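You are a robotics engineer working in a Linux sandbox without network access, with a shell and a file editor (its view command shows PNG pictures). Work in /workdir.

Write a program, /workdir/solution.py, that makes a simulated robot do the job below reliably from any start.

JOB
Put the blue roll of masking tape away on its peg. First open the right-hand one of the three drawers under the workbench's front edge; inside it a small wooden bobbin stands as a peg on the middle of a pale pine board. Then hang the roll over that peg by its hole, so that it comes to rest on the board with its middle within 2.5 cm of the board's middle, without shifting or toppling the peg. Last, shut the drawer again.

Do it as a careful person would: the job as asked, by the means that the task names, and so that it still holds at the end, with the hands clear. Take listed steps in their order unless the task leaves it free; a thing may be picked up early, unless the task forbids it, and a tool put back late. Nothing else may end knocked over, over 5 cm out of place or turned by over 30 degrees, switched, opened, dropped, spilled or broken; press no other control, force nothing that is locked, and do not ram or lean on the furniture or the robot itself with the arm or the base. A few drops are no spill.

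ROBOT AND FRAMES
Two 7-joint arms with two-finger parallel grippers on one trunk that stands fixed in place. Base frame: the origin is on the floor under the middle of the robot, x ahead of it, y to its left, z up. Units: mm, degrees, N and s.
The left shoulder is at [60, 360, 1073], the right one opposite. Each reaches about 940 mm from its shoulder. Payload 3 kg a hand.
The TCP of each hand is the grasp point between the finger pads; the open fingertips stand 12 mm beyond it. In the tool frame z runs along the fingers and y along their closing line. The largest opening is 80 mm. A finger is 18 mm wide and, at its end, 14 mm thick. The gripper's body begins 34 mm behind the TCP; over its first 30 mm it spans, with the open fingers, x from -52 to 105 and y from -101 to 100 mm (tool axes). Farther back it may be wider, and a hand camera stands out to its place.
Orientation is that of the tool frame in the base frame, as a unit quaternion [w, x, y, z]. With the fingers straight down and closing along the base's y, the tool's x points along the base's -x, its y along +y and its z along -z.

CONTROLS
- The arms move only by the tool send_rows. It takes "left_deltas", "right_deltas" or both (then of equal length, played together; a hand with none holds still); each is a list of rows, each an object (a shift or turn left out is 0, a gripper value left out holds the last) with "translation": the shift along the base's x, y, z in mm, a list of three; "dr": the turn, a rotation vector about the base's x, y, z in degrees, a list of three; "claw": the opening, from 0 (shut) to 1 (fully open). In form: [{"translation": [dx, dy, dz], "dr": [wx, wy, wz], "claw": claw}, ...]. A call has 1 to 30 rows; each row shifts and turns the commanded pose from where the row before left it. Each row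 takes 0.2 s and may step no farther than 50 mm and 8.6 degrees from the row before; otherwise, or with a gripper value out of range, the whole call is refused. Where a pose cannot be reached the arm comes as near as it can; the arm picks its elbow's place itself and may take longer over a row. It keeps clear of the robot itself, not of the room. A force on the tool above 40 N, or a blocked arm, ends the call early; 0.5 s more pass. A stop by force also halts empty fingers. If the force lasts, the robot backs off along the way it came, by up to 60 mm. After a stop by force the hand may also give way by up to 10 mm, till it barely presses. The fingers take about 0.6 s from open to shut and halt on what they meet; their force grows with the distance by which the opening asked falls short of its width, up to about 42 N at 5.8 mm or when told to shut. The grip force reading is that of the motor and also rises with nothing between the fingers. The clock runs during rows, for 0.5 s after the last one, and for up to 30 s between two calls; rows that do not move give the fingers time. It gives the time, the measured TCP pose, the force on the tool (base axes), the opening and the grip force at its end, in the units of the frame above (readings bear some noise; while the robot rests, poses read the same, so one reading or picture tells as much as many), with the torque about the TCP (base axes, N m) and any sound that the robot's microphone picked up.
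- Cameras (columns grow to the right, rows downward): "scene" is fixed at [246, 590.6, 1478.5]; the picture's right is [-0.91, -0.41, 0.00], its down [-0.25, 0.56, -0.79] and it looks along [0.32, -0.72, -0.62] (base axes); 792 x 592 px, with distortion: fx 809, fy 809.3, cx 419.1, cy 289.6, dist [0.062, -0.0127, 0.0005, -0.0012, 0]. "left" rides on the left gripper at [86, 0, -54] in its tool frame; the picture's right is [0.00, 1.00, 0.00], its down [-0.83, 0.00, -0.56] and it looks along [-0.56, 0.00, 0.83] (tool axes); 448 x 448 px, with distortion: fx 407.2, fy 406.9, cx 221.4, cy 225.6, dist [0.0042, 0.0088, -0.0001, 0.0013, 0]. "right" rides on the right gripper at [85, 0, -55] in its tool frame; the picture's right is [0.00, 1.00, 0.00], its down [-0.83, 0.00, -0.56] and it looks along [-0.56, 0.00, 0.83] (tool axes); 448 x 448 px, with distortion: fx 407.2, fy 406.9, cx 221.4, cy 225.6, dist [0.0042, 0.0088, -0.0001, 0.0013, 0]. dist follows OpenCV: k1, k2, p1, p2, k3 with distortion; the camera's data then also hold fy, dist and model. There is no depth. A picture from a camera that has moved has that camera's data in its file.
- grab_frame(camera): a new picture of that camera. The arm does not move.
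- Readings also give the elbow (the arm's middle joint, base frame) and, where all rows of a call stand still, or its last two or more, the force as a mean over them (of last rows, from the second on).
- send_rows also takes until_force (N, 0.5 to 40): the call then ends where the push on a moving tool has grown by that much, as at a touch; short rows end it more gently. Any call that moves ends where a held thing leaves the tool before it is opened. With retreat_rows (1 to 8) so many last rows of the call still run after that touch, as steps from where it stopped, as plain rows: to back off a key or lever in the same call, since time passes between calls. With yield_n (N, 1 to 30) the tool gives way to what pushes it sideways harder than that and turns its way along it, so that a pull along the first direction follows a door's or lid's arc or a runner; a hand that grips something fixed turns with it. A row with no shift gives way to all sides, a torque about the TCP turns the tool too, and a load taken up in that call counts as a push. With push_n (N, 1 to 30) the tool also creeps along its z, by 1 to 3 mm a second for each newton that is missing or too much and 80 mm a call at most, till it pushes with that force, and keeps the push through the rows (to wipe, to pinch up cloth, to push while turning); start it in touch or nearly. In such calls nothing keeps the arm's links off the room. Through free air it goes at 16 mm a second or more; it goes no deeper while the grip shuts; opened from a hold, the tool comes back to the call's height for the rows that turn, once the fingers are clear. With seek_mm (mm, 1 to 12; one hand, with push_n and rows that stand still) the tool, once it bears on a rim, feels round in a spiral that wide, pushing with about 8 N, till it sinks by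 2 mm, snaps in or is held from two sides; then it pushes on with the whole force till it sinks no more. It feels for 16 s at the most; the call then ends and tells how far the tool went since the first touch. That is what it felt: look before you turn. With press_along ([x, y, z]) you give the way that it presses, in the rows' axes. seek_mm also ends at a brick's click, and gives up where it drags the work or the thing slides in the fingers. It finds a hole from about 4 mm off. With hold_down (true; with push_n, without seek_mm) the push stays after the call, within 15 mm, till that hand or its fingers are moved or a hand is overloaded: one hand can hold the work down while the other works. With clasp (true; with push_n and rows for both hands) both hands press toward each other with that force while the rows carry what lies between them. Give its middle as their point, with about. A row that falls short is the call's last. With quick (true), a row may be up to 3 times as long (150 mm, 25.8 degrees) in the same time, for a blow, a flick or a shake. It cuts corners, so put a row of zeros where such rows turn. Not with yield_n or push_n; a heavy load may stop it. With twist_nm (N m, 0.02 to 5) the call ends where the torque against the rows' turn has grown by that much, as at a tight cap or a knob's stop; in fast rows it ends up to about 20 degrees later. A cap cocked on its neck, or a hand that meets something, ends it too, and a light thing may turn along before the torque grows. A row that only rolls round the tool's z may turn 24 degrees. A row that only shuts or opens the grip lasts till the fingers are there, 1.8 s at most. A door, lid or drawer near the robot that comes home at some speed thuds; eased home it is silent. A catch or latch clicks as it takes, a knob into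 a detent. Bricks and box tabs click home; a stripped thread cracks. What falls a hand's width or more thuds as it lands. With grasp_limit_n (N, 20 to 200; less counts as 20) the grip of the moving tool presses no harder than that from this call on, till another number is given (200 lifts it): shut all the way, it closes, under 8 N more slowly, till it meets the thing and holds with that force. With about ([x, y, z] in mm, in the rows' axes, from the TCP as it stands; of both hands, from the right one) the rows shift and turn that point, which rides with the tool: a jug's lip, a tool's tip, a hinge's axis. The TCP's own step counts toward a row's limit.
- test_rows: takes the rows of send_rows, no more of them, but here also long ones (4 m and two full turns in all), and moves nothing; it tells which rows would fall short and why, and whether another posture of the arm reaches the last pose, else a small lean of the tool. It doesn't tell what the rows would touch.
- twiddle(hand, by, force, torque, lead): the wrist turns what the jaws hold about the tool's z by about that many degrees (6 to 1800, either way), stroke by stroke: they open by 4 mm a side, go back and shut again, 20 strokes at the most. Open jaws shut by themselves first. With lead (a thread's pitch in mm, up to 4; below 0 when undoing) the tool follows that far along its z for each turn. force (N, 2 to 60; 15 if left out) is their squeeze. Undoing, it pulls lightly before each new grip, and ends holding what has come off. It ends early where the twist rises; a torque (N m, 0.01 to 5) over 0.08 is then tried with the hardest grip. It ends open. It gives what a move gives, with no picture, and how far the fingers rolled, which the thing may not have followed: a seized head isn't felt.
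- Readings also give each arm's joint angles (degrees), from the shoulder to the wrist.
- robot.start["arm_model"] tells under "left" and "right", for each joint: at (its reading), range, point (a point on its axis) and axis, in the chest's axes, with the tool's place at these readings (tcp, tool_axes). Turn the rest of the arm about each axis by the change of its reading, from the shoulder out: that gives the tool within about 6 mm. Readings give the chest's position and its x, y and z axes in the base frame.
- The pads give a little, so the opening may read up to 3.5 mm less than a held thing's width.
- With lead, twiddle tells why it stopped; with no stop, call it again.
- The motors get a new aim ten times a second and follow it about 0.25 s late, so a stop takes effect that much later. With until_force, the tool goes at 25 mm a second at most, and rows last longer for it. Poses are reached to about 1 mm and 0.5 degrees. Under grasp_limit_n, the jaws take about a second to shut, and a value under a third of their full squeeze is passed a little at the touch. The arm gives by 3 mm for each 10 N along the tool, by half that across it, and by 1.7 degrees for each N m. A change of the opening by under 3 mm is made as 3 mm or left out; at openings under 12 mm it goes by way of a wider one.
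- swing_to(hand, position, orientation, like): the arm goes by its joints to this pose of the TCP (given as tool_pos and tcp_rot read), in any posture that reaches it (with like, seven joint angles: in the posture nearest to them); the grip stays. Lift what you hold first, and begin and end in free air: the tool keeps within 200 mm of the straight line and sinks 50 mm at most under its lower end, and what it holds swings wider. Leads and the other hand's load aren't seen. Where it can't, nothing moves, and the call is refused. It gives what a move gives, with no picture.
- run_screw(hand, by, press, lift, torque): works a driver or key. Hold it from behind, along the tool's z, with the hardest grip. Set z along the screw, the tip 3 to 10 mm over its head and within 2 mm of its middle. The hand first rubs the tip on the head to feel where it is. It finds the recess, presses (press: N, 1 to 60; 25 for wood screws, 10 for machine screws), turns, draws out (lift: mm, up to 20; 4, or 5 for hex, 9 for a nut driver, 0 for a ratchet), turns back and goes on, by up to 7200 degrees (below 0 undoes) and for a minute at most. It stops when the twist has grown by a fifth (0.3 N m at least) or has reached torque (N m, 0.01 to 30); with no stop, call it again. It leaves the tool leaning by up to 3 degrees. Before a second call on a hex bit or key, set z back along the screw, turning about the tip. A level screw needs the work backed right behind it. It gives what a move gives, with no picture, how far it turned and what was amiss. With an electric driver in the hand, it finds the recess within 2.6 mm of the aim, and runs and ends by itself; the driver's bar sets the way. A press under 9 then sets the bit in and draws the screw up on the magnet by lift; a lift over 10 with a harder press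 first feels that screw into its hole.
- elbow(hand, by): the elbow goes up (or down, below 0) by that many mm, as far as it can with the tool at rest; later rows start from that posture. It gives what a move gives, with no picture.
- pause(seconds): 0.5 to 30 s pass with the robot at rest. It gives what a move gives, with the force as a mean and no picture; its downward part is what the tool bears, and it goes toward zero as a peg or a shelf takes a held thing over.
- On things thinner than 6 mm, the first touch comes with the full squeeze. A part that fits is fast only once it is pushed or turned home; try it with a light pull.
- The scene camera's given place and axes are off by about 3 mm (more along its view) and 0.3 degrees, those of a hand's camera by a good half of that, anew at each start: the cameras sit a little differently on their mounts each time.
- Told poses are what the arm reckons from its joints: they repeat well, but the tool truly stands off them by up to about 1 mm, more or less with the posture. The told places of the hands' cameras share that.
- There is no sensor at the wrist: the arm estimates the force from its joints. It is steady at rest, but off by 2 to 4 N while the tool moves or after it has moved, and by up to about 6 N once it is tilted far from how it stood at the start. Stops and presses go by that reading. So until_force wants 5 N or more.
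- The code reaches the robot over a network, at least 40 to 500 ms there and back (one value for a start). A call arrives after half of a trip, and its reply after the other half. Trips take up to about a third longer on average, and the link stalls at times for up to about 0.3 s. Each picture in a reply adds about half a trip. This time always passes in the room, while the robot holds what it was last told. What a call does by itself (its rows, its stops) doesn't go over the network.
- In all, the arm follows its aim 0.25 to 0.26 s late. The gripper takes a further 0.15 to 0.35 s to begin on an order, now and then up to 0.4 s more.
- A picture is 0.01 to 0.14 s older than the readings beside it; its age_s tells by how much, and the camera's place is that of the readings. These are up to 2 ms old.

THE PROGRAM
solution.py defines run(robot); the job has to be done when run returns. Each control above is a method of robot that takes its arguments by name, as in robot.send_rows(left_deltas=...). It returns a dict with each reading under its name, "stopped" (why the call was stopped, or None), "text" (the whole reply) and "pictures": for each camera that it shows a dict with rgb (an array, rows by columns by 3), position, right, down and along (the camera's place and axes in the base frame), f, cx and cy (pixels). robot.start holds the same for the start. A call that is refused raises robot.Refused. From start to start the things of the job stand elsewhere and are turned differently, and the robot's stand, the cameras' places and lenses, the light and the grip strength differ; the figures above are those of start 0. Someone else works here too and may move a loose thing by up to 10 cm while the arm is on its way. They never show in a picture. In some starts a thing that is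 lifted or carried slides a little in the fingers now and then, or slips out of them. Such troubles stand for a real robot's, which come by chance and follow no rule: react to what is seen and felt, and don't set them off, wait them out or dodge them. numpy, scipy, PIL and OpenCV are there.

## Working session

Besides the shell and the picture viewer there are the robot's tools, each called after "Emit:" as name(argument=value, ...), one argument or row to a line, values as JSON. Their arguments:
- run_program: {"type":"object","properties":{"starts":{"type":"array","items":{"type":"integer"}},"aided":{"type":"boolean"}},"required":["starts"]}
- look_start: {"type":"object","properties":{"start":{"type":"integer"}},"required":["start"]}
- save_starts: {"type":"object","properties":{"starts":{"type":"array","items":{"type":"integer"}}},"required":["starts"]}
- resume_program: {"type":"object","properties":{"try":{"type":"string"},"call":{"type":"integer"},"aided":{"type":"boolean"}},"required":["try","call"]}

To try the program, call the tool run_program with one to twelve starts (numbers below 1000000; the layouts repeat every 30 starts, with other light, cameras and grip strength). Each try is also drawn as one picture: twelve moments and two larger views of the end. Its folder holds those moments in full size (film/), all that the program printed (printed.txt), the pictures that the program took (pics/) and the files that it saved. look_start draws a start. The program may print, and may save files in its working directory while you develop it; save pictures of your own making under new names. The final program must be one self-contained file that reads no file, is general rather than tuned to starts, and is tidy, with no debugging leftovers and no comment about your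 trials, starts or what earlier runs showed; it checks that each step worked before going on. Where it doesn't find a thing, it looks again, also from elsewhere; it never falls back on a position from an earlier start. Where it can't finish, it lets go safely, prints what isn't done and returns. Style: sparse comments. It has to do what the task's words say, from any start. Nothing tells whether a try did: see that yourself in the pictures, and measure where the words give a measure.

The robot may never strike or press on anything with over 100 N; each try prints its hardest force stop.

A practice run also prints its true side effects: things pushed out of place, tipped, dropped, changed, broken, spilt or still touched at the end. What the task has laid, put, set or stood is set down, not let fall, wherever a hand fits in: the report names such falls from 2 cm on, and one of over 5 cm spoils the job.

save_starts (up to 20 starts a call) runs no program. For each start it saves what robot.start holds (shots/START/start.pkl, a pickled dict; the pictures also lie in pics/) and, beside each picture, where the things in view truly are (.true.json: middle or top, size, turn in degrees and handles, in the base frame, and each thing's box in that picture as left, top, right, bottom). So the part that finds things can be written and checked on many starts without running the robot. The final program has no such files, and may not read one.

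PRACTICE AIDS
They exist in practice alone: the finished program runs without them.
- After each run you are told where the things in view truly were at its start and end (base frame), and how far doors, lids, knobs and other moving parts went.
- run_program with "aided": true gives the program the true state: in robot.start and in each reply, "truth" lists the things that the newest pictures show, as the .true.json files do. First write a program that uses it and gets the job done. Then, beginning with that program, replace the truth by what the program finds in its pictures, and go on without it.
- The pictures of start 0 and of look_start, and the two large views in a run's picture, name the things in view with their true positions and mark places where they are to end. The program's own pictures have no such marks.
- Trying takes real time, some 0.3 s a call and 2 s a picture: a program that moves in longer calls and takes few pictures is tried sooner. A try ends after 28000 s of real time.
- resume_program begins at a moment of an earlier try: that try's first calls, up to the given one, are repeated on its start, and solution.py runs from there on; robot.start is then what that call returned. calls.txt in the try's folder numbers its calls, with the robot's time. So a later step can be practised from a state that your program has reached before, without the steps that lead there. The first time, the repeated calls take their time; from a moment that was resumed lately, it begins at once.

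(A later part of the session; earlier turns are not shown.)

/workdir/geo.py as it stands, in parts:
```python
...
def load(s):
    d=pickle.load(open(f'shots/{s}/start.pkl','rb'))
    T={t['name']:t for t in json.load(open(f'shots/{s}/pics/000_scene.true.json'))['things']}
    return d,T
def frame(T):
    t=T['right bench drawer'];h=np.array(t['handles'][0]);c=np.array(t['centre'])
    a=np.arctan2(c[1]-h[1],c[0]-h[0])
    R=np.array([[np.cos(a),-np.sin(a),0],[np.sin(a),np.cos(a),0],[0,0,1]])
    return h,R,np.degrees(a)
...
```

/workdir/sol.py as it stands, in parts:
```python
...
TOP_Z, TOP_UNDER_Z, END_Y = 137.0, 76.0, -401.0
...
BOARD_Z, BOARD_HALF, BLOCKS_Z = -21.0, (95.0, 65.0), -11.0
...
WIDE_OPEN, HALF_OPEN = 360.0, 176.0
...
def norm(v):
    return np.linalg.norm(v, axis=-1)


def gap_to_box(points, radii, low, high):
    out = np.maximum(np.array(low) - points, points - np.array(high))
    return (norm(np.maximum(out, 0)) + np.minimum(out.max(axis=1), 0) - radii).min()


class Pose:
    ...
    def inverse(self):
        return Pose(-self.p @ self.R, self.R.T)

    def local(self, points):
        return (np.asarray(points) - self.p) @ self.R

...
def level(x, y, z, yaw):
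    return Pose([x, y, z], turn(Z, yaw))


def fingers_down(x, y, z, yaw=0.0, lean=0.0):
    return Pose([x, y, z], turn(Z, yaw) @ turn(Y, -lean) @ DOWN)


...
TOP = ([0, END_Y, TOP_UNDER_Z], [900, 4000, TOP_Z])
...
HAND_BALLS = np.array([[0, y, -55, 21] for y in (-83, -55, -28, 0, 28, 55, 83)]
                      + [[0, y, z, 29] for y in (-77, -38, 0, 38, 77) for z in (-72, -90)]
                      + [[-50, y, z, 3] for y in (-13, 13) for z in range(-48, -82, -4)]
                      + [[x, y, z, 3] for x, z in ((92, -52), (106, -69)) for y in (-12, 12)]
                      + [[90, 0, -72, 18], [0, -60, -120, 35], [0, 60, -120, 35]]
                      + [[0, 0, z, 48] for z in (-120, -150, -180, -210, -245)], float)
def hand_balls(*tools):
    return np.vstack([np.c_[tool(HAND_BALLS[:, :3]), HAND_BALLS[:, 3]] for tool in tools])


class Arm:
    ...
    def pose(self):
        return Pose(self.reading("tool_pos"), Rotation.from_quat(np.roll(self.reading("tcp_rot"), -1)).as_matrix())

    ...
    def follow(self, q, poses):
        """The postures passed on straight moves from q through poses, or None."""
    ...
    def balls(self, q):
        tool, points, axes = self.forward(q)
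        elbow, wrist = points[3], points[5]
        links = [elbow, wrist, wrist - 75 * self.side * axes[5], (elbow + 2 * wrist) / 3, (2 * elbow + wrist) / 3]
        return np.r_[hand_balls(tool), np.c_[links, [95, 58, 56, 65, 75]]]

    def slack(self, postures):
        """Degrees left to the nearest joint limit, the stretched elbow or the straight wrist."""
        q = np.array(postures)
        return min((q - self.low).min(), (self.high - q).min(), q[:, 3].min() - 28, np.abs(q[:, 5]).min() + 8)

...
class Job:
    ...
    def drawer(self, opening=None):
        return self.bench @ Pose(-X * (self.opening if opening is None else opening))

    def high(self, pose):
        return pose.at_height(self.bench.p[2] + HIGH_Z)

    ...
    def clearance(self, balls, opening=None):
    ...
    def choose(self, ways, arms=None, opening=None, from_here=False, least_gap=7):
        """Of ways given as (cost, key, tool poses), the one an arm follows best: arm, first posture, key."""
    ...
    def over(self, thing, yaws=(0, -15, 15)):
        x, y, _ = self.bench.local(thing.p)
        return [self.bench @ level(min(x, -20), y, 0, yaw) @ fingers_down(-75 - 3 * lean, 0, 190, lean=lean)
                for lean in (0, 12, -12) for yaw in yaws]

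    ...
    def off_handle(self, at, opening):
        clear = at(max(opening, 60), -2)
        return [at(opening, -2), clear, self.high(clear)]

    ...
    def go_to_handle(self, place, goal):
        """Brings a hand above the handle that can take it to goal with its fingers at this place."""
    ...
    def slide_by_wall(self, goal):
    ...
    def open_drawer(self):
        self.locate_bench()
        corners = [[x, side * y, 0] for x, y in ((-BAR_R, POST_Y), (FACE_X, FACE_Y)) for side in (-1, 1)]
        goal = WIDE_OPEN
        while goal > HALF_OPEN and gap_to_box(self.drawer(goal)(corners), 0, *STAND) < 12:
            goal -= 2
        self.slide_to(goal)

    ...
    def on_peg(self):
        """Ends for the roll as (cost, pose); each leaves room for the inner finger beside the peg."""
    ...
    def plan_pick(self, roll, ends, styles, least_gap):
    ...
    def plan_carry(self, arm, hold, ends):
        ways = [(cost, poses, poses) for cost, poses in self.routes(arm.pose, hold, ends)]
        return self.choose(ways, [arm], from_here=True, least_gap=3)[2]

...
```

```bash
cd /workdir && grep -n "find_bench\|find_opening\|close<close_on\|track<creep" runs/022_start189/moves.txt | cut -c1-130 | head -20; OMP_NUM_THREADS=1 python3 - <<'E'
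import geo,pickle,types
from sol import *
d,T=geo.load(9);h,R,a=geo.frame(T);print(h,a,T['right bench drawer']['centre'])
h=h+Z*(705-T['right bench drawer']['centre'][2])
log=pickle.load(open('runs/022_start189/log.pkl','rb'))
j=Job(types.SimpleNamespace(start=d));j.bench=level(*h,a);j.opening=351.4
ims=[];lab=[]
for i,(w,cam,pic,_,Rd) in enumerate(log):
    if w=='check_hold':
        arm=j.arms[cam=='right'];arm.readings.update(Rd)
        B=hand_balls(arm.pose);L=j.bench.local(B[:,:3])
        g=[gap_to_box(L[k:k+1],B[k,3],*TOP) for k in range(len(B))];k=int(np.argmin(g))
        print(i,cam,j.bench.local(arm.pose.p).round(1),'tilt %.1f'%(180-arm.pose.tilt),'gap to top %.1f'%g[k],HAND_BALLS[k],L[k].round(0),'arm gap %.1f'%j.clearance(arm.balls(arm.joints)))
E
```

```text
5:   find_bench [777.3  66.8 705.5] yaw -3.2 tilt 0.0 (1.8 s)
64:116.1 right track<creep [458.5  83.3 767.9] F [11.7 -1.1 -2.3] w 22.2 q [ 47.  37.   1. 115.  -1.  28. -38.] 
71:   find_opening 355.0190219216289 (0.1 s)
269:342.3 left track<creep [748.6  67.6 715.8] F [-8.9  3.4  3.8] w 1.8 q [  46.   69.  -20.   88. -140.   57.   90.] stopped in r
270:344.8 left track<creep [748.5  67.7 715.3] F [-1.8  1.4 -2.1] w 0.0 q [  46.   69.  -20.   88. -140.   58.   90.] stopped in r
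277:   find_opening 2.5591464635480463 (0.1 s)
[660. -23. 719.] -2.687968965603574 [873.0, -33.0, 709.0]
15 right [ 166.9 -108.9  158.9] tilt 32.8 gap to top 12.7 [ 92. -12. -52.   3.] [  68. -146.  153.] arm gap 12.3
16 right [ 167.5 -108.4  179.1] tilt 32.8 gap to top 32.9 [ 92. -12. -52.   3.] [  68. -146.  173.] arm gap 33.4
17 right [146.4 150.4 177.9] tilt 33.6 gap to top 30.2 [ 92.  12. -52.   3.] [ 44. 124. 170.] arm gap 29.6
18 right [ 14.3 152.   63.5] tilt 33.7 gap to top -36.0 [  0. -83. -55.  21.] [ 15.  64. 110.] arm gap -36.3
19 right [73.  44.3 62.5] tilt 34.0 gap to top -50.1 [  0.  28. -55.  21.] [ 34.  60. 108.] arm gap -50.3
20 right [74.3 43.3 53.2] tilt 34.2 gap to top -53.3 [  0.   0. -72.  29.] [ 36.  30. 113.] arm gap -53.0
21 right [73.7 43.2 63.5] tilt 33.8 gap to top -48.9 [  0.  28. -55.  21.] [ 35.  59. 109.] arm gap -49.0
22 right [ -0.5 142.6  63. ] tilt 31.1 gap to top -47.5 [  0. -83. -55.  21.] [ 38.  64. 110.] arm gap -46.5
23 right [128.9 142.1 177.6] tilt 31.5 gap to top 33.9 [ 92.  12. -52.   3.] [ 46.  76. 174.] arm gap 34.3
24 right [153.3 133.1 179.4] tilt 31.7 gap to top 35.2 [ 92.  12. -52.   3.] [ 69.  68. 175.] arm gap 35.1
32 left [182.7 146.5 159.1] tilt 33.3 gap to top 12.1 [ 92.  12. -52.   3.] [ 78. 132. 152.] arm gap 11.9
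33 left [182.3 146.6 177.6] tilt 33.4 gap to top 30.4 [ 92.  12. -52.   3.] [ 77. 132. 170.] arm gap 30.5
34 left [144.9 152.4 176.3] tilt 33.3 gap to top 29.1 [ 92.  12. -52.   3.] [ 42. 126. 169.] arm gap 29.4
35 left [ 13.  152.4  59.6] tilt 33.2 gap to top -34.8 [  0. -83. -55.  21.] [ 14.  64. 106.] arm gap -34.4
36 left [71.8 40.5 60.7] tilt 33.2 gap to top -51.5 [  0.  28. -55.  21.] [ 34.  56. 106.] arm gap -50.9
```

View /workdir/runs/022_start189/film.png

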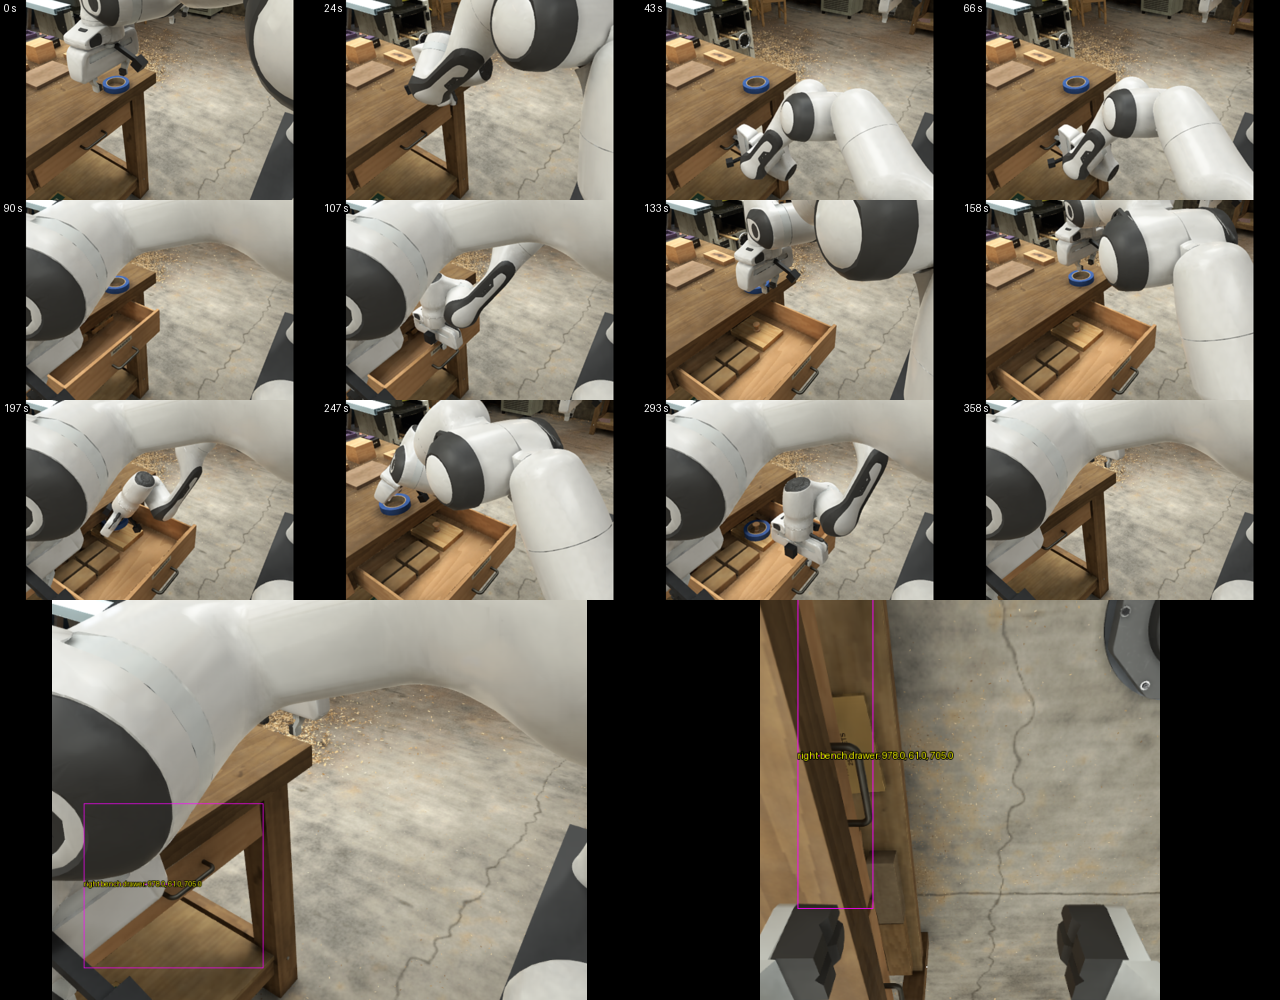

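```bash
cd /workdir && OMP_NUM_THREADS=1 python3 - <<'E'
import geo,pickle,types
from sol import *
d,T=geo.load(9);h,R,a=geo.frame(T)
h=h+np.array([978,61,705])-T['right bench drawer']['centre'];print(h,a)
log=pickle.load(open('runs/022_start189/log.pkl','rb'))
j=Job(types.SimpleNamespace(start=d));j.bench=level(*h,a);j.opening=351.4
for i,(w,cam,pic,_,Rd) in enumerate(log):
    if w=='check_hold':
        arm=j.arms[cam=='right'];arm.readings.update(Rd)
        B=hand_balls(arm.pose);L=j.bench.local(B[:,:3])
        g=[gap_to_box(L[k:k+1],B[k,3],*TOP) for k in range(len(B))];k=int(np.argmin(g))
        if g[k]<20: print(i,cam,j.bench.local(arm.pose.p).round(1),'tilt %.1f'%(180-arm.pose.tilt),'gap to top %.1f'%g[k],HAND_BALLS[k],L[k].round(0),'arm gap %.1f'%j.clearance(arm.balls(arm.joints)))
for s in range(12):
    d,T=geo.load(s);print(s,T['right bench drawer']['centre'])
E
sed -n 1,64p runs/022_start189/moves.txt | sed 's/q \[[^]]*\]//' | cut -c1-170; cat runs/021_start189/calls.txt | head -0
```

```text
[765.  71. 715.] -2.687968965603574
19 right [-27.5 -54.5  62.5] tilt 34.0 gap to top 6.3 [-50. -13. -48.   3.] [ -9. -61. 130.] arm gap 5.9
20 right [-26.1 -55.5  53.2] tilt 34.2 gap to top 5.6 [-50. -13. -48.   3.] [ -9. -62. 121.] arm gap 5.4
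21 right [-26.8 -55.6  63.5] tilt 33.8 gap to top 5.6 [-50. -13. -48.   3.] [ -9. -63. 131.] arm gap 5.5
32 left [ 82.3  47.7 159.1] tilt 33.3 gap to top 19.7 [ 92. -12. -52.   3.] [-17.  10. 152.] arm gap 19.2
36 left [-28.7 -58.3  60.7] tilt 33.2 gap to top 6.8 [-50. -13. -48.   3.] [-10. -65. 128.] arm gap 6.7
0 [752.0, -130.0, 711.0]
1 [780.0, 41.0, 722.0]
2 [878.0, 108.0, 707.0]
3 [781.0, -170.0, 706.0]
4 [843.0, -59.0, 704.0]
5 [838.0, -45.0, 721.0]
6 [776.0, 108.0, 722.0]
7 [737.0, -134.0, 713.0]
8 [815.0, 102.0, 714.0]
9 [873.0, -33.0, 709.0]
10 [825.0, 35.0, 712.0]
11 [871.0, 22.0, 716.0]
2.0 left locate_bench<open_drawer [ 399.5  210.5 1180.5] F [ 1.6 -0.5  0.4] w 80.1  
4.5 right locate_bench<open_drawer [ 398.7 -210.  1180.5] F [ 0.8 -0.4 -0.8] w 80.1  
   picture 0 locate_bench left tape None None drawer None peg None
   picture 1 locate_bench right tape None None drawer None peg None
   find_bench [777.3  66.8 705.5] yaw -3.2 tilt 0.0 (1.8 s)
9.1 left park<begin [ 399.5  500.2 1129.6] F [-0.4 -1.3 -0.7] w 80.1  
11.6 right begin<locate_bench [ 617.1   75.7 1032.8] F [ 0.8 -0.2 -2.1] w 80.1  
13.1 right locate_bench<open_drawer [617.4  76.1 895.4] F [ 0.4  0.3 -1.4] w 80.1  
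   picture 2 locate_bench right tape None None drawer None peg None
15.4 right withdraw<locate_bench [ 618.2   75.9 1032.4] F [ 0.7 -0.3 -3. ] w 80.1  
18.6 right park<begin [ 400.  -500.5 1130.2] F [ 0.7  0.3 -2.2] w 80.1  
22.4 left begin<go_to_handle [ 687.6   71.6 1033.3] F [-1.   0.9 -1.3] w 80.1  
23.8 left jaws<slide_by_handle [ 687.5   72.1 1033.4] F [-1.1  0.9 -1.1] w 51.9  
25.3 left slide_by_handle<slide_to [687.7  71.9 913.5] F [-1.8 -0.2 -0.5] w 51.9  
32.0 left slide_by_handle<slide_to [688.2  71.5 763.9] F [-0.1  0.  -0.9] w 51.9  
37.0 left slide_by_handle<slide_to [745.5  68.9 705.7] F [-0.7  1.3 -2.9] w 51.9  
37.9 left jaws<close_on_handle [745.4  68.9 705.7] F [-0.8  0.9 -2.9] w 51.9  
39.8 left close_on_handle<pull_handle [774.3  67.3 706.2] F [-1.4  1.7 -3. ] w 51.9  
41.1 left jaws<close [774.4  67.3 707.4] F [-2.   0.9 -3.1] w 32.1  
42.3 left jaws<close [774.6  67.2 707.1] F [-2.1  0.8 -2.4] w 24.0  
43.4 left jaws<close [775.7  67.1 708.9] F [0.8 0.8 0.1] w 18.6  
44.7 left jaws<close [776.6  67.  709.2] F [3.9 0.2 0. ] w 13.2  
45.9 left jaws<close [776.8  66.7 711.6] F [2.3 2.1 4.8] w 0.0  
47.8 left jaws<close_on_handle [776.7  66.8 711.3] F [ 0.1  1.6 -3.2] w 52.5  
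48.9 left close_on_handle<pull_handle [778.8  68.1 702.7] F [-0.5  0.  -2.5] w 52.5  
50.3 left jaws<close [778.8  67.9 702.8] F [-0.6 -0.1 -2.3] w 32.4  
51.6 left jaws<close [778.7  67.9 702.7] F [-0.3  0.  -2.4] w 24.3  
52.9 left jaws<close [778.7  67.9 702.7] F [-0.4  0.  -2.3] w 18.3  
54.2 left jaws<close [778.8  67.9 702.7] F [-0.5  0.1 -2.4] w 13.5  
55.6 left jaws<close [781.7  67.1 708.5] F [1.4 0.8 7.5] w 0.0  
57.6 left jaws<close_on_handle [781.7  67.2 708.5] F [-0.4  0.3 -2.3] w 51.6  
59.0 left close_on_handle<pull_handle [764.3  68.1 701. ] F [-0.3  1.1 -2.9] w 51.6  
60.4 left jaws<close [765.   68.1 703.8] F [-2.6  2.   3. ] w 33.0  
61.7 left jaws<close [766.1  67.9 707.2] F [-4.1  2.7  8.8] w 26.4  
62.6 left ease<close [766.1  67.9 707.6] F [2.  0.4 5.2] w 25.5  
63.8 left jaws<close [766.2  67.5 710. ] F [-1.5  2.6 11. ] w 20.1  
64.7 left ease<close [766.2  67.5 710.3] F [ 1.5 -0.1  8.3] w 19.8  
66.1 left jaws<close [766.1  67.6 712.2] F [-1.3  0.7 11.5] w 15.6  
67.0 left ease<close [766.1  67.6 712.6] F [ 0.5 -0.4  7.8] w 15.0  
68.3 left jaws<close [766.1  67.5 715.1] F [-0.6  0.9 13.8] w 9.9  
70.3 left jaws<close_on_handle [766.1  67.6 715.1] F [-0.4  0.9 -3. ] w 19.8  
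71.8 left close_on_handle<pull_handle [780.1  68.5 705.3] F [-1.   1.3 -2.3] w 19.8  
73.1 left jaws<close [781.2  68.1 708.3] F [-0.4  1.3  2.4] w 0.0  
75.0 left track<drag [724.9  71.3 708.6] F [ 9.9  0.3 -2.1] w 0.0  
77.2 left track<drag [662.1  74.2 707.1] F [10.1  1.6 -3. ] w 0.0  
79.1 left track<drag [603.2  77.  706.9] F [ 9.1  2.3 -7.2] w 0.0  
80.0 left ease<slide_by_handle [603.   76.4 706.8] F [ 4.1  0.5 -2.8] w 0.0  
81.8 left jaws<slide_by_handle [602.8  76.2 706.6] F [-1.4  0.  -1.3] w 20.1  
83.7 left slide_by_handle<slide_to [567.   77.9 733.7] F [-0.3  0.2 -1.3] w 20.1  
86.2 left slide_by_handle<slide_to [ 569.2   78.5 1041.6] F [ 0.3  0.5 -2.1] w 20.1  
89.7 left park<begin [ 400.   500.6 1130.1] F [ 0.6  0.2 -0.8] w 20.1  
93.4 right begin<slide_by_wall [ 640.4   74.3 1042. ] F [ 0.3  0.8 -1. ] w 80.1  
95.2 right jaws<slide_by_wall [ 641.4   74.6 1042.1] F [ 1.   0.2 -1. ] w 60.0  
97.4 right slide_by_wall<slide_to [640.4  74.8 808.8] F [ 0.6  1.  -0.8] w 60.0  
99.9 right slide_by_wall<slide_to [641.1  74.8 768. ] F [ 1.2  0.  -0.3] w 60.0  
101.0 right jaws<close [640.8  74.7 767.7] F [ 0.8 -0.4 -1.2] w 33.9  
102.3 right jaws<close [640.9  74.7 767.7] F [ 0.8 -0.3 -1.1] w 27.9  
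103.8 right jaws<close [640.   74.7 767.5] F [-1.9  0.5 -1. ] w 24.6  
105.1 right jaws<close [639.1  75.1 767.4] F [-5.5 -2.   1.5] w 21.9  
106.5 right jaws<close [639.1  75.1 767.4] F [-4.5 -1.3  1.6] w 21.9  
108.7 right track<drag [588.6  77.5 767.5] F [11.8  6.6 -0.7] w 21.9  
110.8 right track<drag [526.3  80.3 767.6] F [12.8  3.3 -2.6] w 22.2  
112.8 right track<drag [467.6  83.1 767.6] F [11.2  1.7 -3.3] w 22.2  
116.1 right track<creep [458.5  83.3 767.9] F [11.7 -1.1 -2.3] w 22.2  
```

Emit:
save_starts(
  starts=[1000,1001,1002,1003,1004,1005,1006,1007,1008,1009,1010,1011,1012,1013,1014,1015,1016,1017,1018,1019],
)

```text
shots/1000: start.pkl, pics/000_scene.true.json, pics/000_right.true.json, pics/000_left.true.json
shots/1001: start.pkl, pics/000_scene.true.json, pics/000_right.true.json, pics/000_left.true.json
shots/1002: start.pkl, pics/000_scene.true.json, pics/000_right.true.json, pics/000_left.true.json
shots/1003: start.pkl, pics/000_scene.true.json, pics/000_right.true.json, pics/000_left.true.json
shots/1004: start.pkl, pics/000_scene.true.json, pics/000_right.true.json, pics/000_left.true.json
shots/1005: start.pkl, pics/000_scene.true.json, pics/000_right.true.json, pics/000_left.true.json
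shots/1006: start.pkl, pics/000_scene.true.json, pics/000_right.true.json, pics/000_left.true.json
shots/1007: start.pkl, pics/000_scene.true.json, pics/000_right.true.json, pics/000_left.true.json
shots/1008: start.pkl, pics/000_scene.true.json, pics/000_right.true.json, pics/000_left.true.json
shots/1009: start.pkl, pics/000_scene.true.json, pics/000_right.true.json, pics/000_left.true.json
shots/1010: start.pkl, pics/000_scene.true.json, pics/000_right.true.json, pics/000_left.true.json
shots/1011: start.pkl, pics/000_scene.true.json, pics/000_right.true.json, pics/000_left.true.json
shots/1012: start.pkl, pics/000_scene.true.json, pics/000_right.true.json, pics/000_left.true.json
shots/1013: start.pkl, pics/000_scene.true.json, pics/000_right.true.json, pics/000_left.true.json
shots/1014: start.pkl, pics/000_scene.true.json, pics/000_right.true.json, pics/000_left.true.json
shots/1015: start.pkl, pics/000_scene.true.json, pics/000_right.true.json, pics/000_left.true.json
shots/1016: start.pkl, pics/000_scene.true.json, pics/000_right.true.json, pics/000_left.true.json
shots/1017: start.pkl, pics/000_scene.true.json, pics/000_right.true.json, pics/000_left.true.json
shots/1018: start.pkl, pics/000_scene.true.json, pics/000_right.true.json, pics/000_left.true.json
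shots/1019: start.pkl, pics/000_scene.true.json, pics/000_right.true.json, pics/000_left.true.json
```

```bash
cd /workdir && ls shots | sort -n | tr '\n' ' '; cat t18.py; cat geo.py | head -40
```

```text
0 1 2 3 4 5 6 7 8 9 10 11 12 13 14 15 16 17 18 19 20 21 22 23 24 25 26 27 28 29 1000 1001 1002 1003 1004 1005 1006 1007 1008 1009 1010 1011 1012 1013 1014 1015 1016 1017 1018 1019 import geo,time,types,sys,glob,re
from sol import *
B=[]
for s in range(30):
    d,T=geo.load(s);h,R,a=geo.frame(T);B.append((s,level(*h,a)))
seen=set()
for f in sorted(glob.glob('runs/01[3-9]*/moves.txt')):
    s=int(f.split('start')[1].split('/')[0])
    if s<30 or s in seen: continue
    seen.add(s);m=re.search(r'find_bench \[([^\]]*)\] yaw (\S+)',open(f).read());B.append((s,level(*map(float,m[1].split()),float(m[2]))))
for s,b in B[int(sys.argv[1])::2]:
    j=Job(types.SimpleNamespace(start=d));j.bench=b;Q=[]
    j.begin=lambda arm,q:Q.append(q)
    print(s,b.p.round(),round(b.yaw),end=' | ')
    for o,place,goal in ((0,1.2,HALF_OPEN),(HALF_OPEN,-1,0)):
        j.opening=o
        try:
            arm,at=j.go_to_handle(place,goal)
            P=arm.follow(Q[-1],j.off_handle(at,o)[::-1]+[at(x,place) for x in np.linspace(o,goal,4)]+j.off_handle(at,goal))
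            print(arm.name,*at.keywords.values(),'slack %.0f gap %.0f'%(arm.slack(P),j.clearance(np.vstack([arm.balls(x) for x in P]),0)),end=' | ')
        except Trouble: print('FAIL',end=' | ')
    print(flush=True)
import json,pickle,numpy as np,cv2
def load(s):
    d=pickle.load(open(f'shots/{s}/start.pkl','rb'))
    T={t['name']:t for t in json.load(open(f'shots/{s}/pics/000_scene.true.json'))['things']}
    return d,T
def frame(T):
    t=T['right bench drawer'];h=np.array(t['handles'][0]);c=np.array(t['centre'])
    a=np.arctan2(c[1]-h[1],c[0]-h[0])
    R=np.array([[np.cos(a),-np.sin(a),0],[np.sin(a),np.cos(a),0],[0,0,1]])
    return h,R,np.degrees(a)
def K(p): return np.array([[p['f'],0,p['cx']],[0,p.get('fy',p['f']),p['cy']],[0,0,1.]])
def Rc(p): return np.array([p['right'],p['down'],p['along']],float)
def proj(p,X):
    X=(np.atleast_2d(X)-np.array(p['position']))@Rc(p).T
    uv,_=cv2.projectPoints(X.astype(float),np.zeros(3),np.zeros(3),K(p),np.array(p['dist'],float))
    return uv[:,0]
def ray(p,uv):
    n=cv2.undistortPoints(np.array(uv,float).reshape(-1,1,2),K(p),np.array(p['dist'],float))[:,0]
    return np.c_[n,np.ones(len(n))]@Rc(p)
def onplane(p,uv,n,o):
    r=ray(p,uv);c=np.array(p['position']);n=np.array(n,float)
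    return c+r*((o-c@n)/(r@n))[:,None]
def onz(p,uv,z): return onplane(p,uv,[0,0,1],z)
def loadpic(f):
    p=json.load(open(f.replace('.png','.json')));p['rgb']=cv2.imread(f)[:,:,::-1].copy();return p
np.set_printoptions(precision=1,suppress=True,linewidth=160)
```

```bash
cd /workdir && cat > t20.py <<'E'
import geo,os,sys,json,glob,numpy as np
def things(s):
    T={}
    for f in glob.glob(f'shots/{s}/pics/*.true.json'): T.update({t['name']:t for t in json.load(open(f))['things']})
    return T
if __name__=='__main__':
  for s in sorted(map(int,os.listdir('shots')),key=lambda s:(s%30,s)):
    if s%30<int(sys.argv[1]): continue
    T=things(s)
    if 'right bench drawer' not in T: print(s,'no drawer');continue
    h,R,a=geo.frame(T)
    print(s%30,s,h,round(a),(np.array(T['masking tape']['centre'])-h)@R if 'masking tape' in T else None)
E
python3 t20.py 10
```

```text
10 10 [611.  41. 722.] -2 [139.8  79.  150. ]
10 1000 [708. -62. 716.] -2 [139.8  79.  150. ]
11 11 [658.  22. 725.] 0 [ 97.  52. 151.]
11 1001 [658.  22. 718.] 0 [ 97.  52. 150.]
12 12 [602. -37. 720.] -6 [162.1  72.9 150. ]
12 1002 [602. -37. 729.] -6 [162.1  72.9 150. ]
13 13 [623. 119. 727.] 3 [160.9  76.4 150. ]
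13 1003 [ 762. -165.  730.] -42 [160.4  76.9 150. ]
14 14 [639.  28. 730.] -6 [ 158.2 -208.5  151. ]
14 1004 [639.  28. 715.] -5 [ 157.2 -209.2  150. ]
15 15 [640.  69. 731.] -1 [ 53.6 171.8 151. ]
15 1005 [688. -82. 725.] -1 [ 53.6 171.8 150. ]
16 16 [688. 114. 729.] 7 [ 186.9 -131.8  151. ]
16 1006 [583. 153. 713.] 6 [ 187.4 -131.9  151. ]
17 17 [713. -20. 718.] 2 [189.7 148.  150. ]
17 1007 [561.  24. 722.] 2 [189.7 148.  150. ]
18 18 [633.  92. 732.] 5 [ 93.3 -11.9 150. ]
18 1008 [791.   5. 715.] 5 [ 92.3 -12.4 150. ]
19 19 [598.  48. 729.] -2 [ 204.4 -155.3  151. ]
19 1009 [598.  48. 724.] -2 [ 204.4 -155.3  151. ]
20 20 [626.  -9. 713.] 2 [ 78.2 241.9 150. ]
20 1010 [574.  39. 717.] 2 [ 78.2 241.9 151. ]
21 21 [604. -12. 713.] -5 [ 77.5  41.4 150. ]
21 1011 [704. -22. 725.] -5 [ 76.4  42.4 150. ]
22 22 [577.   7. 724.] 0 [146.8  40.7 151. ]
22 1012 [577.   7. 729.] 0 [146.8  40.7 151. ]
23 23 [695. 187. 724.] 46 [133.5  40.7 151. ]
23 1013 [695. 187. 723.] 46 [133.5  40.7 150. ]
24 24 [596.  80. 723.] 41 [155.6 127.4 150. ]
24 1014 [655. -27. 715.] -4 [154.9 128.  150. ]
25 25 [607.  32. 722.] -5 [ 64.6 142.3 151. ]
25 1015 [648. -72. 713.] -5 [ 63.9 142.6 151. ]
26 26 [663.   0. 716.] -42 [ 151.7 -132.3  151. ]
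26 1016 [733. 130. 725.] 2 [ 152.6 -131.5  150. ]
27 27 [613.  68. 717.] -2 [161.6 -11.2 150. ]
27 1017 [663.  66. 718.] -2 [161.6 -10.2 151. ]
28 28 [648.  46. 720.] 0 [131.9  21.6 150. ]
28 1018 [648.  46. 728.] -1 [131.8  22.2 151. ]
29 29 [799.  57. 724.] -39 [  81.1 -138.7  150. ]
29 1019 [799.  57. 722.] -39 [  81.1 -138.7  150. ]
```

Emit:
save_starts(
  starts=[1020,1021,1022,1023,1024,1025,1026,1027,1028,1029,1030,1031,1032,1033,1034,1035,1036,1037,1038,1039],
)

```text
shots/1020: start.pkl, pics/000_scene.true.json, pics/000_right.true.json, pics/000_left.true.json
shots/1021: start.pkl, pics/000_scene.true.json, pics/000_right.true.json, pics/000_left.true.json
shots/1022: start.pkl, pics/000_scene.true.json, pics/000_right.true.json, pics/000_left.true.json
shots/1023: start.pkl, pics/000_scene.true.json, pics/000_right.true.json, pics/000_left.true.json
shots/1024: start.pkl, pics/000_scene.true.json, pics/000_right.true.json, pics/000_left.true.json
shots/1025: start.pkl, pics/000_scene.true.json, pics/000_right.true.json, pics/000_left.true.json
shots/1026: start.pkl, pics/000_scene.true.json, pics/000_right.true.json, pics/000_left.true.json
shots/1027: start.pkl, pics/000_scene.true.json, pics/000_right.true.json, pics/000_left.true.json
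shots/1028: start.pkl, pics/000_scene.true.json, pics/000_right.true.json, pics/000_left.true.json
shots/1029: start.pkl, pics/000_scene.true.json, pics/000_right.true.json, pics/000_left.true.json
shots/1030: start.pkl, pics/000_scene.true.json, pics/000_right.true.json, pics/000_left.true.json
shots/1031: start.pkl, pics/000_scene.true.json, pics/000_right.true.json, pics/000_left.true.json
shots/1032: start.pkl, pics/000_scene.true.json, pics/000_right.true.json, pics/000_left.true.json
shots/1033: start.pkl, pics/000_scene.true.json, pics/000_right.true.json, pics/000_left.true.json
shots/1034: start.pkl, pics/000_scene.true.json, pics/000_right.true.json, pics/000_left.true.json
shots/1035: start.pkl, pics/000_scene.true.json, pics/000_right.true.json, pics/000_left.true.json
shots/1036: start.pkl, pics/000_scene.true.json, pics/000_right.true.json, pics/000_left.true.json
shots/1037: start.pkl, pics/000_scene.true.json, pics/000_right.true.json, pics/000_left.true.json
shots/1038: start.pkl, pics/000_scene.true.json, pics/000_right.true.json, pics/000_left.true.json
shots/1039: start.pkl, pics/000_scene.true.json, pics/000_right.true.json, pics/000_left.true.json
```

Emit:
save_starts(
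  starts=[1040,1041,1042,1043,1044,1045,1046,1047,1048,1049,1050,1051,1052,1053,1054,1055,1056,1057,1058,1059],
)

```text
shots/1040: start.pkl, pics/000_scene.true.json, pics/000_right.true.json, pics/000_left.true.json
shots/1041: start.pkl, pics/000_scene.true.json, pics/000_right.true.json, pics/000_left.true.json
shots/1042: start.pkl, pics/000_scene.true.json, pics/000_right.true.json, pics/000_left.true.json
shots/1043: start.pkl, pics/000_scene.true.json, pics/000_right.true.json, pics/000_left.true.json
shots/1044: start.pkl, pics/000_scene.true.json, pics/000_right.true.json, pics/000_left.true.json
shots/1045: start.pkl, pics/000_scene.true.json, pics/000_right.true.json, pics/000_left.true.json
shots/1046: start.pkl, pics/000_scene.true.json, pics/000_right.true.json, pics/000_left.true.json
shots/1047: start.pkl, pics/000_scene.true.json, pics/000_right.true.json, pics/000_left.true.json
shots/1048: start.pkl, pics/000_scene.true.json, pics/000_right.true.json, pics/000_left.true.json
shots/1049: start.pkl, pics/000_scene.true.json, pics/000_right.true.json, pics/000_left.true.json
shots/1050: start.pkl, pics/000_scene.true.json, pics/000_right.true.json, pics/000_left.true.json
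shots/1051: start.pkl, pics/000_scene.true.json, pics/000_right.true.json, pics/000_left.true.json
shots/1052: start.pkl, pics/000_scene.true.json, pics/000_right.true.json, pics/000_left.true.json
shots/1053: start.pkl, pics/000_scene.true.json, pics/000_right.true.json, pics/000_left.true.json
shots/1054: start.pkl, pics/000_scene.true.json, pics/000_right.true.json, pics/000_left.true.json
shots/1055: start.pkl, pics/000_scene.true.json, pics/000_right.true.json, pics/000_left.true.json
shots/1056: start.pkl, pics/000_scene.true.json, pics/000_right.true.json, pics/000_left.true.json
shots/1057: start.pkl, pics/000_scene.true.json, pics/000_right.true.json, pics/000_left.true.json
shots/1058: start.pkl, pics/000_scene.true.json, pics/000_right.true.json, pics/000_left.true.json
shots/1059: start.pkl, pics/000_scene.true.json, pics/000_right.true.json, pics/000_left.true.json
```

Emit:
save_starts(
  starts=[1060,1061,1062,1063,1064,1065,1066,1067,1068,1069,1070,1071,1072,1073,1074,1075,1076,1077,1078,1079],
)

```text
shots/1060: start.pkl, pics/000_scene.true.json, pics/000_right.true.json, pics/000_left.true.json
shots/1061: start.pkl, pics/000_scene.true.json, pics/000_right.true.json, pics/000_left.true.json
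shots/1062: start.pkl, pics/000_scene.true.json, pics/000_right.true.json, pics/000_left.true.json
shots/1063: start.pkl, pics/000_scene.true.json, pics/000_right.true.json, pics/000_left.true.json
shots/1064: start.pkl, pics/000_scene.true.json, pics/000_right.true.json, pics/000_left.true.json
shots/1065: start.pkl, pics/000_scene.true.json, pics/000_right.true.json, pics/000_left.true.json
shots/1066: start.pkl, pics/000_scene.true.json, pics/000_right.true.json, pics/000_left.true.json
shots/1067: start.pkl, pics/000_scene.true.json, pics/000_right.true.json, pics/000_left.true.json
shots/1068: start.pkl, pics/000_scene.true.json, pics/000_right.true.json, pics/000_left.true.json
shots/1069: start.pkl, pics/000_scene.true.json, pics/000_right.true.json, pics/000_left.true.json
shots/1070: start.pkl, pics/000_scene.true.json, pics/000_right.true.json, pics/000_left.true.json
shots/1071: start.pkl, pics/000_scene.true.json, pics/000_right.true.json, pics/000_left.true.json
shots/1072: start.pkl, pics/000_scene.true.json, pics/000_right.true.json, pics/000_left.true.json
shots/1073: start.pkl, pics/000_scene.true.json, pics/000_right.true.json, pics/000_left.true.json
shots/1074: start.pkl, pics/000_scene.true.json, pics/000_right.true.json, pics/000_left.true.json
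shots/1075: start.pkl, pics/000_scene.true.json, pics/000_right.true.json, pics/000_left.true.json
shots/1076: start.pkl, pics/000_scene.true.json, pics/000_right.true.json, pics/000_left.true.json
shots/1077: start.pkl, pics/000_scene.true.json, pics/000_right.true.json, pics/000_left.true.json
shots/1078: start.pkl, pics/000_scene.true.json, pics/000_right.true.json, pics/000_left.true.json
shots/1079: start.pkl, pics/000_scene.true.json, pics/000_right.true.json, pics/000_left.true.json
```

Emit:
save_starts(
  starts=[1080,1081,1082,1083,1084,1085,1086,1087,1088,1089,1090,1091,1092,1093,1094,1095,1096,1097,1098,1099],
)

```text
shots/1080: start.pkl, pics/000_scene.true.json, pics/000_right.true.json, pics/000_left.true.json
shots/1081: start.pkl, pics/000_scene.true.json, pics/000_right.true.json, pics/000_left.true.json
shots/1082: start.pkl, pics/000_scene.true.json, pics/000_right.true.json, pics/000_left.true.json
shots/1083: start.pkl, pics/000_scene.true.json, pics/000_right.true.json, pics/000_left.true.json
shots/1084: start.pkl, pics/000_scene.true.json, pics/000_right.true.json, pics/000_left.true.json
shots/1085: start.pkl, pics/000_scene.true.json, pics/000_right.true.json, pics/000_left.true.json
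shots/1086: start.pkl, pics/000_scene.true.json, pics/000_right.true.json, pics/000_left.true.json
shots/1087: start.pkl, pics/000_scene.true.json, pics/000_right.true.json, pics/000_left.true.json
shots/1088: start.pkl, pics/000_scene.true.json, pics/000_right.true.json, pics/000_left.true.json
shots/1089: start.pkl, pics/000_scene.true.json, pics/000_right.true.json, pics/000_left.true.json
shots/1090: start.pkl, pics/000_scene.true.json, pics/000_right.true.json, pics/000_left.true.json
shots/1091: start.pkl, pics/000_scene.true.json, pics/000_right.true.json, pics/000_left.true.json
shots/1092: start.pkl, pics/000_scene.true.json, pics/000_right.true.json, pics/000_left.true.json
shots/1093: start.pkl, pics/000_scene.true.json, pics/000_right.true.json, pics/000_left.true.json
shots/1094: start.pkl, pics/000_scene.true.json, pics/000_right.true.json, pics/000_left.true.json
shots/1095: start.pkl, pics/000_scene.true.json, pics/000_right.true.json, pics/000_left.true.json
shots/1096: start.pkl, pics/000_scene.true.json, pics/000_right.true.json, pics/000_left.true.json
shots/1097: start.pkl, pics/000_scene.true.json, pics/000_right.true.json, pics/000_left.true.json
shots/1098: start.pkl, pics/000_scene.true.json, pics/000_right.true.json, pics/000_left.true.json
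shots/1099: start.pkl, pics/000_scene.true.json, pics/000_right.true.json, pics/000_left.true.json
```

```bash
cd /workdir && cat > t21.py <<'E'
import geo,os,sys,re,glob,numpy as np
from t20 import things
def combos():
    C={k:[] for k in range(30)}
    for s in sorted(map(int,os.listdir('shots'))):
        T=things(s)
        if 'right bench drawer' not in T: print(s,'no drawer');continue
        h,R,a=geo.frame(T)
        for c in C[s%30]:
            if np.linalg.norm(c[0][:2]-h[:2])<5: c[2].append(s);break
        else: C[s%30].append((h,a,[s]))
    return C
if __name__=='__main__':
    for k,v in combos().items(): print(k,' | '.join('%d,%d,%d x%d'%(h[0],h[1],a,len(S)) for h,a,S in v))
E
python3 t21.py
```

```text
0 538,-143,3 x2 | 585,-90,3 x1 | 574,110,3 x1
1 566,36,1 x4
2 664,103,1 x1 | 618,123,46 x3
3 567,-156,-3 x2 | 630,40,-3 x2
4 629,-59,0 x3 | 729,-59,0 x1
5 625,-23,-5 x4
6 563,87,5 x4
7 588,20,-45 x1 | 645,76,-1 x2 | 644,26,-1 x1
8 603,82,5 x3 | 834,56,-39 x1
9 660,-23,-2 x4
10 611,41,-1 x3 | 708,-62,-1 x2
11 658,22,0 x5
12 602,-37,-6 x5
13 623,119,3 x1 | 762,-165,-41 x1 | 767,228,3 x2 | 579,16,3 x1
14 639,28,-5 x5
15 640,69,0 x2 | 688,-82,0 x2 | 590,69,0 x1
16 688,114,6 x4 | 583,153,6 x1
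17 713,-20,2 x2 | 561,24,2 x2 | 665,-72,2 x1
18 633,92,4 x3 | 791,5,4 x2
19 598,48,-1 x5
20 626,-9,2 x1 | 574,39,2 x3
21 604,-12,-5 x3 | 704,-22,-5 x1
22 577,7,0 x4
23 695,187,45 x3 | 720,42,0 x1
24 596,80,40 x2 | 655,-27,-4 x1 | 555,-19,-4 x1
25 607,32,-5 x2 | 648,-72,-5 x2
26 663,0,-42 x2 | 733,130,2 x2
27 613,68,-2 x1 | 663,66,-2 x2 | 563,71,-2 x1
28 648,46,0 x4
29 799,57,-38 x2 | 693,20,6 x1 | 666,-30,-38 x1
```

```bash
cd /workdir && cat > t22.py <<'E'
import geo,time,types,sys,glob,re
from sol import *
from t20 import things
from t21 import combos
PEGX={}
for f in sorted(glob.glob('runs/0[12]*/moves.txt')):
    s=int(f.split('start')[1].split('/')[0]);t=open(f).read()
    b=re.search(r'find_bench \[([^\]]*)\] yaw (\S+)',t);p=re.search(r'find_peg \[([^\]]*)\]',t);o=re.search(r'find_opening (3[\d.]+)',t)
    if b and p and o: PEGX.setdefault(s%30,[]).append(level(*map(float,b[1].split()),float(b[2])).local(list(map(float,p[1].split())))[0]+float(o[1]))
PEGX={k:np.median(v) for k,v in PEGX.items()}
d,_=geo.load(0)
def check(b,pegx,rollp):
    j=Job(types.SimpleNamespace(start=d));j.bench=b;Q=[];out=[]
    class Done(Exception):pass
    j.begin=lambda arm,q:Q.append(q)
    try: j.choose([(i,p,[j.high(p),p]) for i,p in enumerate([b @ level(0, 0, 0, yaw) @ fingers_down(-160, 0, 190, lean=lean) for lean in (26, 14) for yaw in (0, -25, 25)])])
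    except Trouble: out.append('FAILfront')
    for o,place,goal in ((0,1.2,HALF_OPEN),(HALF_OPEN,-1,0)):
        j.opening=o
        try:
            arm,at=j.go_to_handle(place,goal)
            P=arm.follow(Q[-1],j.off_handle(at,o)[::-1]+[at(x,place) for x in np.linspace(o,goal,4)]+j.off_handle(at,goal))
            out.append('%s%d s%.0f'%(arm.name[0],at.keywords['skew'],arm.slack(P)))
        except Trouble: out.append('FAILhandle')
    goals=[];j.locate_bench=lambda:0;j.slide_to=goals.append;j.open_drawer();goal=goals[0];out.append('o%d'%goal)
    def stop(arm,q): raise Done
    j.begin=stop
    for o,g in ((HALF_OPEN,goal),(goal,HALF_OPEN)):
        j.opening=o
        try: j.slide_by_wall(g)
        except Done: pass
        except Trouble: out.append('FAILwall')
    j.opening=min(goal,357);j.peg=j.drawer()@Pose([pegx,-110,BOARD_Z])
    roll=b@Pose([rollp[0],rollp[1],TOP_Z+12.5])
    try:
        arm,q,(spin,hold)=j.plan_pick(roll,j.on_peg(),product([1],range(-90,91,15),(0,12,22,28,33)),7)
        g=roll@level(0,0,0,spin)@hold.inverse();P=arm.follow(q,[g@Pose(-Z*100),g])
        arm.readings.update({arm.name+'_joint angles':P[-1],arm.name+'_tool_pos':g.p,arm.name+'_tcp_rot':np.roll(Rotation.from_matrix(g.R).as_quat(),1)})
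        w=j.plan_carry(arm,hold,j.on_peg());P2=arm.follow(P[-1],w)
        out.append('%s lean %.0f short %.0f s%.0f,%.0f gap %.0f'%(arm.name[0],180-hold.tilt,-j.peg.local((w[-1]@hold).p)[0],arm.slack(P),arm.slack(P2),j.clearance(np.vstack([arm.balls(x) for x in P2]))))
        try: j.choose([(i,p,[j.high(p),p]) for i,p in enumerate(j.over(j.peg))],[arm])
        except Trouble: out.append('FAILlook')
    except Trouble: out.append('FAILpick')
    return out
if __name__=='__main__':
  for k,v in combos().items():
    if k%2!=int(sys.argv[1]): continue
    h,R,a=geo.frame(things(k));rp=(np.array(things(k)['masking tape']['centre'])-h)@R
    for h,a,S in v: print(k,S[-1],'%d,%d,%d'%(h[0],h[1],a),'peg %d'%PEGX[k],' | '.join(check(level(*h,a),PEGX[k],rp)),flush=True)
E
export OMP_NUM_THREADS=1; (python3 t22.py 0 > /tmp/c0.txt 2>&1 & python3 t22.py 1 > /tmp/c1.txt 2>&1; wait); sort -n /tmp/c0.txt /tmp/c1.txt
```

```text
0 1020 538,-143,3 peg 271 l0 s30 | l0 s34 | o358 | l lean 12 short 0 s46,28 gap 16
0 1050 585,-90,3 peg 271 l0 s33 | l0 s37 | o360 | l lean 12 short 0 s48,26 gap 16
0 1080 574,110,3 peg 271 r0 s32 | r0 s37 | o360 | l lean 12 short 0 s45,20 gap 16
1 1081 566,36,1 peg 247 r0 s28 | r0 s28 | o360 | l lean 12 short 0 s47,21 gap 16
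2 1082 618,123,46 peg 241 l0 s34 | l0 s37 | o360 | l lean 12 short 0 s45,27 gap 16
2 2 664,103,1 peg 241 r0 s25 | r0 s31 | o360 | l lean 12 short -0 s48,20 gap 16
3 1053 630,40,-3 peg 281 r0 s33 | r0 s37 | o360 | l lean 12 short 0 s45,23 gap 16
3 1083 567,-156,-3 peg 281 l0 s28 | l0 s33 | o360 | l lean 12 short 0 s40,28 gap 16
4 1054 629,-59,0 peg 316 l0 s32 | l0 s36 | o360 | l lean 12 short 3 s52,29 gap 16
4 1084 729,-59,0 peg 316 r0 s29 | l0 s29 | o360 | l lean 28 short -0 s25,26 gap 15
5 1085 625,-23,-5 peg 201 r0 s31 | r0 s31 | o360 | l lean 12 short 0 s39,23 gap 16
6 1086 563,87,5 peg 323 r0 s33 | r0 s33 | o360 | l lean 12 short 8 s33,20 gap 15
7 1057 644,26,-1 peg 244 r0 s33 | r0 s36 | o360 | r lean 12 short 0 s18,19 gap 16
7 1087 645,76,-1 peg 244 r0 s28 | r0 s33 | o360 | r lean 12 short 0 s21,21 gap 16
7 7 588,20,-45 peg 244 r0 s22 | r0 s26 | o360 | r lean 12 short -0 s36,24 gap 16
8 1058 603,82,5 peg 292 r0 s34 | r0 s35 | o360 | r lean 12 short -0 s24,23 gap 16
8 1088 834,56,-39 peg 292 l0 s17 | l0 s17 | o360 | FAILpick
9 1089 660,-23,-2 peg 346 r0 s32 | r0 s32 | o360 | l lean 33 short 8 s21,15 gap 13
10 1030 708,-62,-1 peg 322 l0 s25 | l0 s31 | o360 | l lean 22 short 3 s32,30 gap 15
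10 1090 611,41,-1 peg 322 r0 s35 | r0 s35 | o360 | l lean 12 short 8 s47,24 gap 15
11 1091 658,22,0 peg 324 r0 s33 | r0 s36 | o360 | l lean 22 short 3 s36,22 gap 15
12 1092 602,-37,-6 peg 251 r0 s27 | r0 s27 | o360 | l lean 12 short -0 s51,24 gap 16
13 1003 762,-165,-41 peg 283 r0 s25 | r0 s29 | o360 | r lean 28 short 0 s21,22 gap 15
13 1063 767,228,3 peg 283 l20 s30 | l20 s30 | o360 | l lean 22 short 3 s28,23 gap 15
13 1093 579,16,3 peg 283 l0 s25 | l0 s25 | o360 | l lean 12 short 0 s46,24 gap 16
13 13 623,119,3 peg 283 r0 s30 | r0 s35 | o360 | l lean 12 short 2 s47,22 gap 16
14 1094 639,28,-5 peg 167 r0 s34 | r0 s39 | o360 | r lean 0 short -3 s31,25 gap 16
15 1035 590,69,0 peg 288 r0 s33 | r0 s37 | o360 | l lean 12 short 2 s32,23 gap 16
15 1065 688,-82,0 peg 288 l0 s26 | l0 s32 | o360 | l lean 12 short 0 s43,32 gap 16
15 1095 640,69,0 peg 288 r0 s32 | r0 s37 | o360 | l lean 12 short 0 s37,24 gap 16
16 1006 583,153,6 peg 310 r0 s28 | r0 s33 | o360 | r lean 22 short 0 s26,26 gap 15
16 1096 688,114,6 peg 310 r0 s25 | r0 s31 | o360 | l lean 28 short 0 s10,9 gap 15
17 1037 713,-20,2 peg 227 l0 s28 | l0 s33 | o360 | l lean 22 short -0 s26,23 gap 15
17 1067 665,-72,2 peg 227 l0 s27 | l0 s32 | o360 | l lean 12 short -0 s30,25 gap 16
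17 1097 561,24,2 peg 227 r0 s25 | r0 s25 | o360 | l lean 12 short -0 s42,19 gap 16
18 1038 791,5,4 peg 266 l0 s18 | l0 s25 | o360 | l lean 28 short -0 s13,14 gap 15
18 1098 633,92,4 peg 266 r0 s33 | r0 s38 | o360 | r lean 12 short 0 s31,26 gap 16
19 1099 598,48,-1 peg 196 r0 s35 | r0 s35 | o360 | r lean 12 short 0 s41,21 gap 16
20 1070 574,39,2 peg 287 r0 s28 | r0 s28 | o360 | l lean 12 short 0 s31,24 gap 16
20 20 626,-9,2 peg 287 l0 s33 | l0 s33 | o360 | l lean 12 short -0 s34,26 gap 16
21 1011 704,-22,-5 peg 346 r0 s32 | r0 s37 | o360 | l lean 28 short 16 s36,23 gap 15
21 1071 604,-12,-5 peg 346 r0 s30 | r0 s30 | o360 | l lean 33 short 8 s9,10 gap 12
22 1072 577,7,0 peg 205 r0 s26 | r0 s26 | o360 | l lean 12 short -0 s46,19 gap 16
23 1043 695,187,45 peg 337 l0 s31 | l0 s34 | o360 | l lean 28 short 3 s16,18 gap 12
23 1073 720,42,0 peg 337 r0 s25 | r0 s31 | o360 | l lean 28 short 3 s40,19 gap 12
24 1014 655,-27,-4 peg 292 r0 s32 | r0 s32 | o360 | l lean 12 short -0 s42,28 gap 16
24 1044 596,80,40 peg 292 l0 s34 | l0 s37 | o360 | l lean 12 short 0 s31,26 gap 16
24 1074 555,-19,-4 peg 292 r0 s24 | r0 s24 | o360 | l lean 12 short 0 s45,24 gap 16
25 1045 648,-72,-5 peg 236 l0 s30 | l0 s34 | o360 | l lean 12 short 0 s44,27 gap 16
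25 1075 607,32,-5 peg 236 r0 s35 | r0 s37 | o360 | l lean 12 short 2 s37,22 gap 16
26 1046 663,0,-42 peg 337 r0 s18 | r0 s23 | o360 | r lean 28 short 8 s28,19 gap 16
26 1076 733,130,2 peg 337 l0 s23 | r0 s23 | o360 | r lean 33 short 3 s13,13 gap 13
27 1047 663,66,-2 peg 328 r0 s28 | r0 s33 | o360 | l lean 22 short 3 s37,19 gap 14
27 1077 563,71,-2 peg 328 r0 s36 | r0 s38 | o360 | r lean 22 short 3 s32,18 gap 14
27 27 613,68,-2 peg 328 r0 s32 | r0 s36 | o360 | r lean 22 short 3 s21,15 gap 14
28 1078 648,46,0 peg 215 r0 s32 | r0 s37 | o360 | l lean 12 short -0 s49,23 gap 16
29 1019 799,57,-38 peg 299 l0 s16 | l0 s17 | o360 | l lean 22 short 2 s32,16 gap 15
29 1049 693,20,6 peg 299 l0 s33 | l0 s38 | o360 | r lean 12 short 0 s47,29 gap 16
29 1079 666,-30,-38 peg 299 r0 s24 | r0 s26 | o360 | r lean 12 short 0 s43,27 gap 16
```

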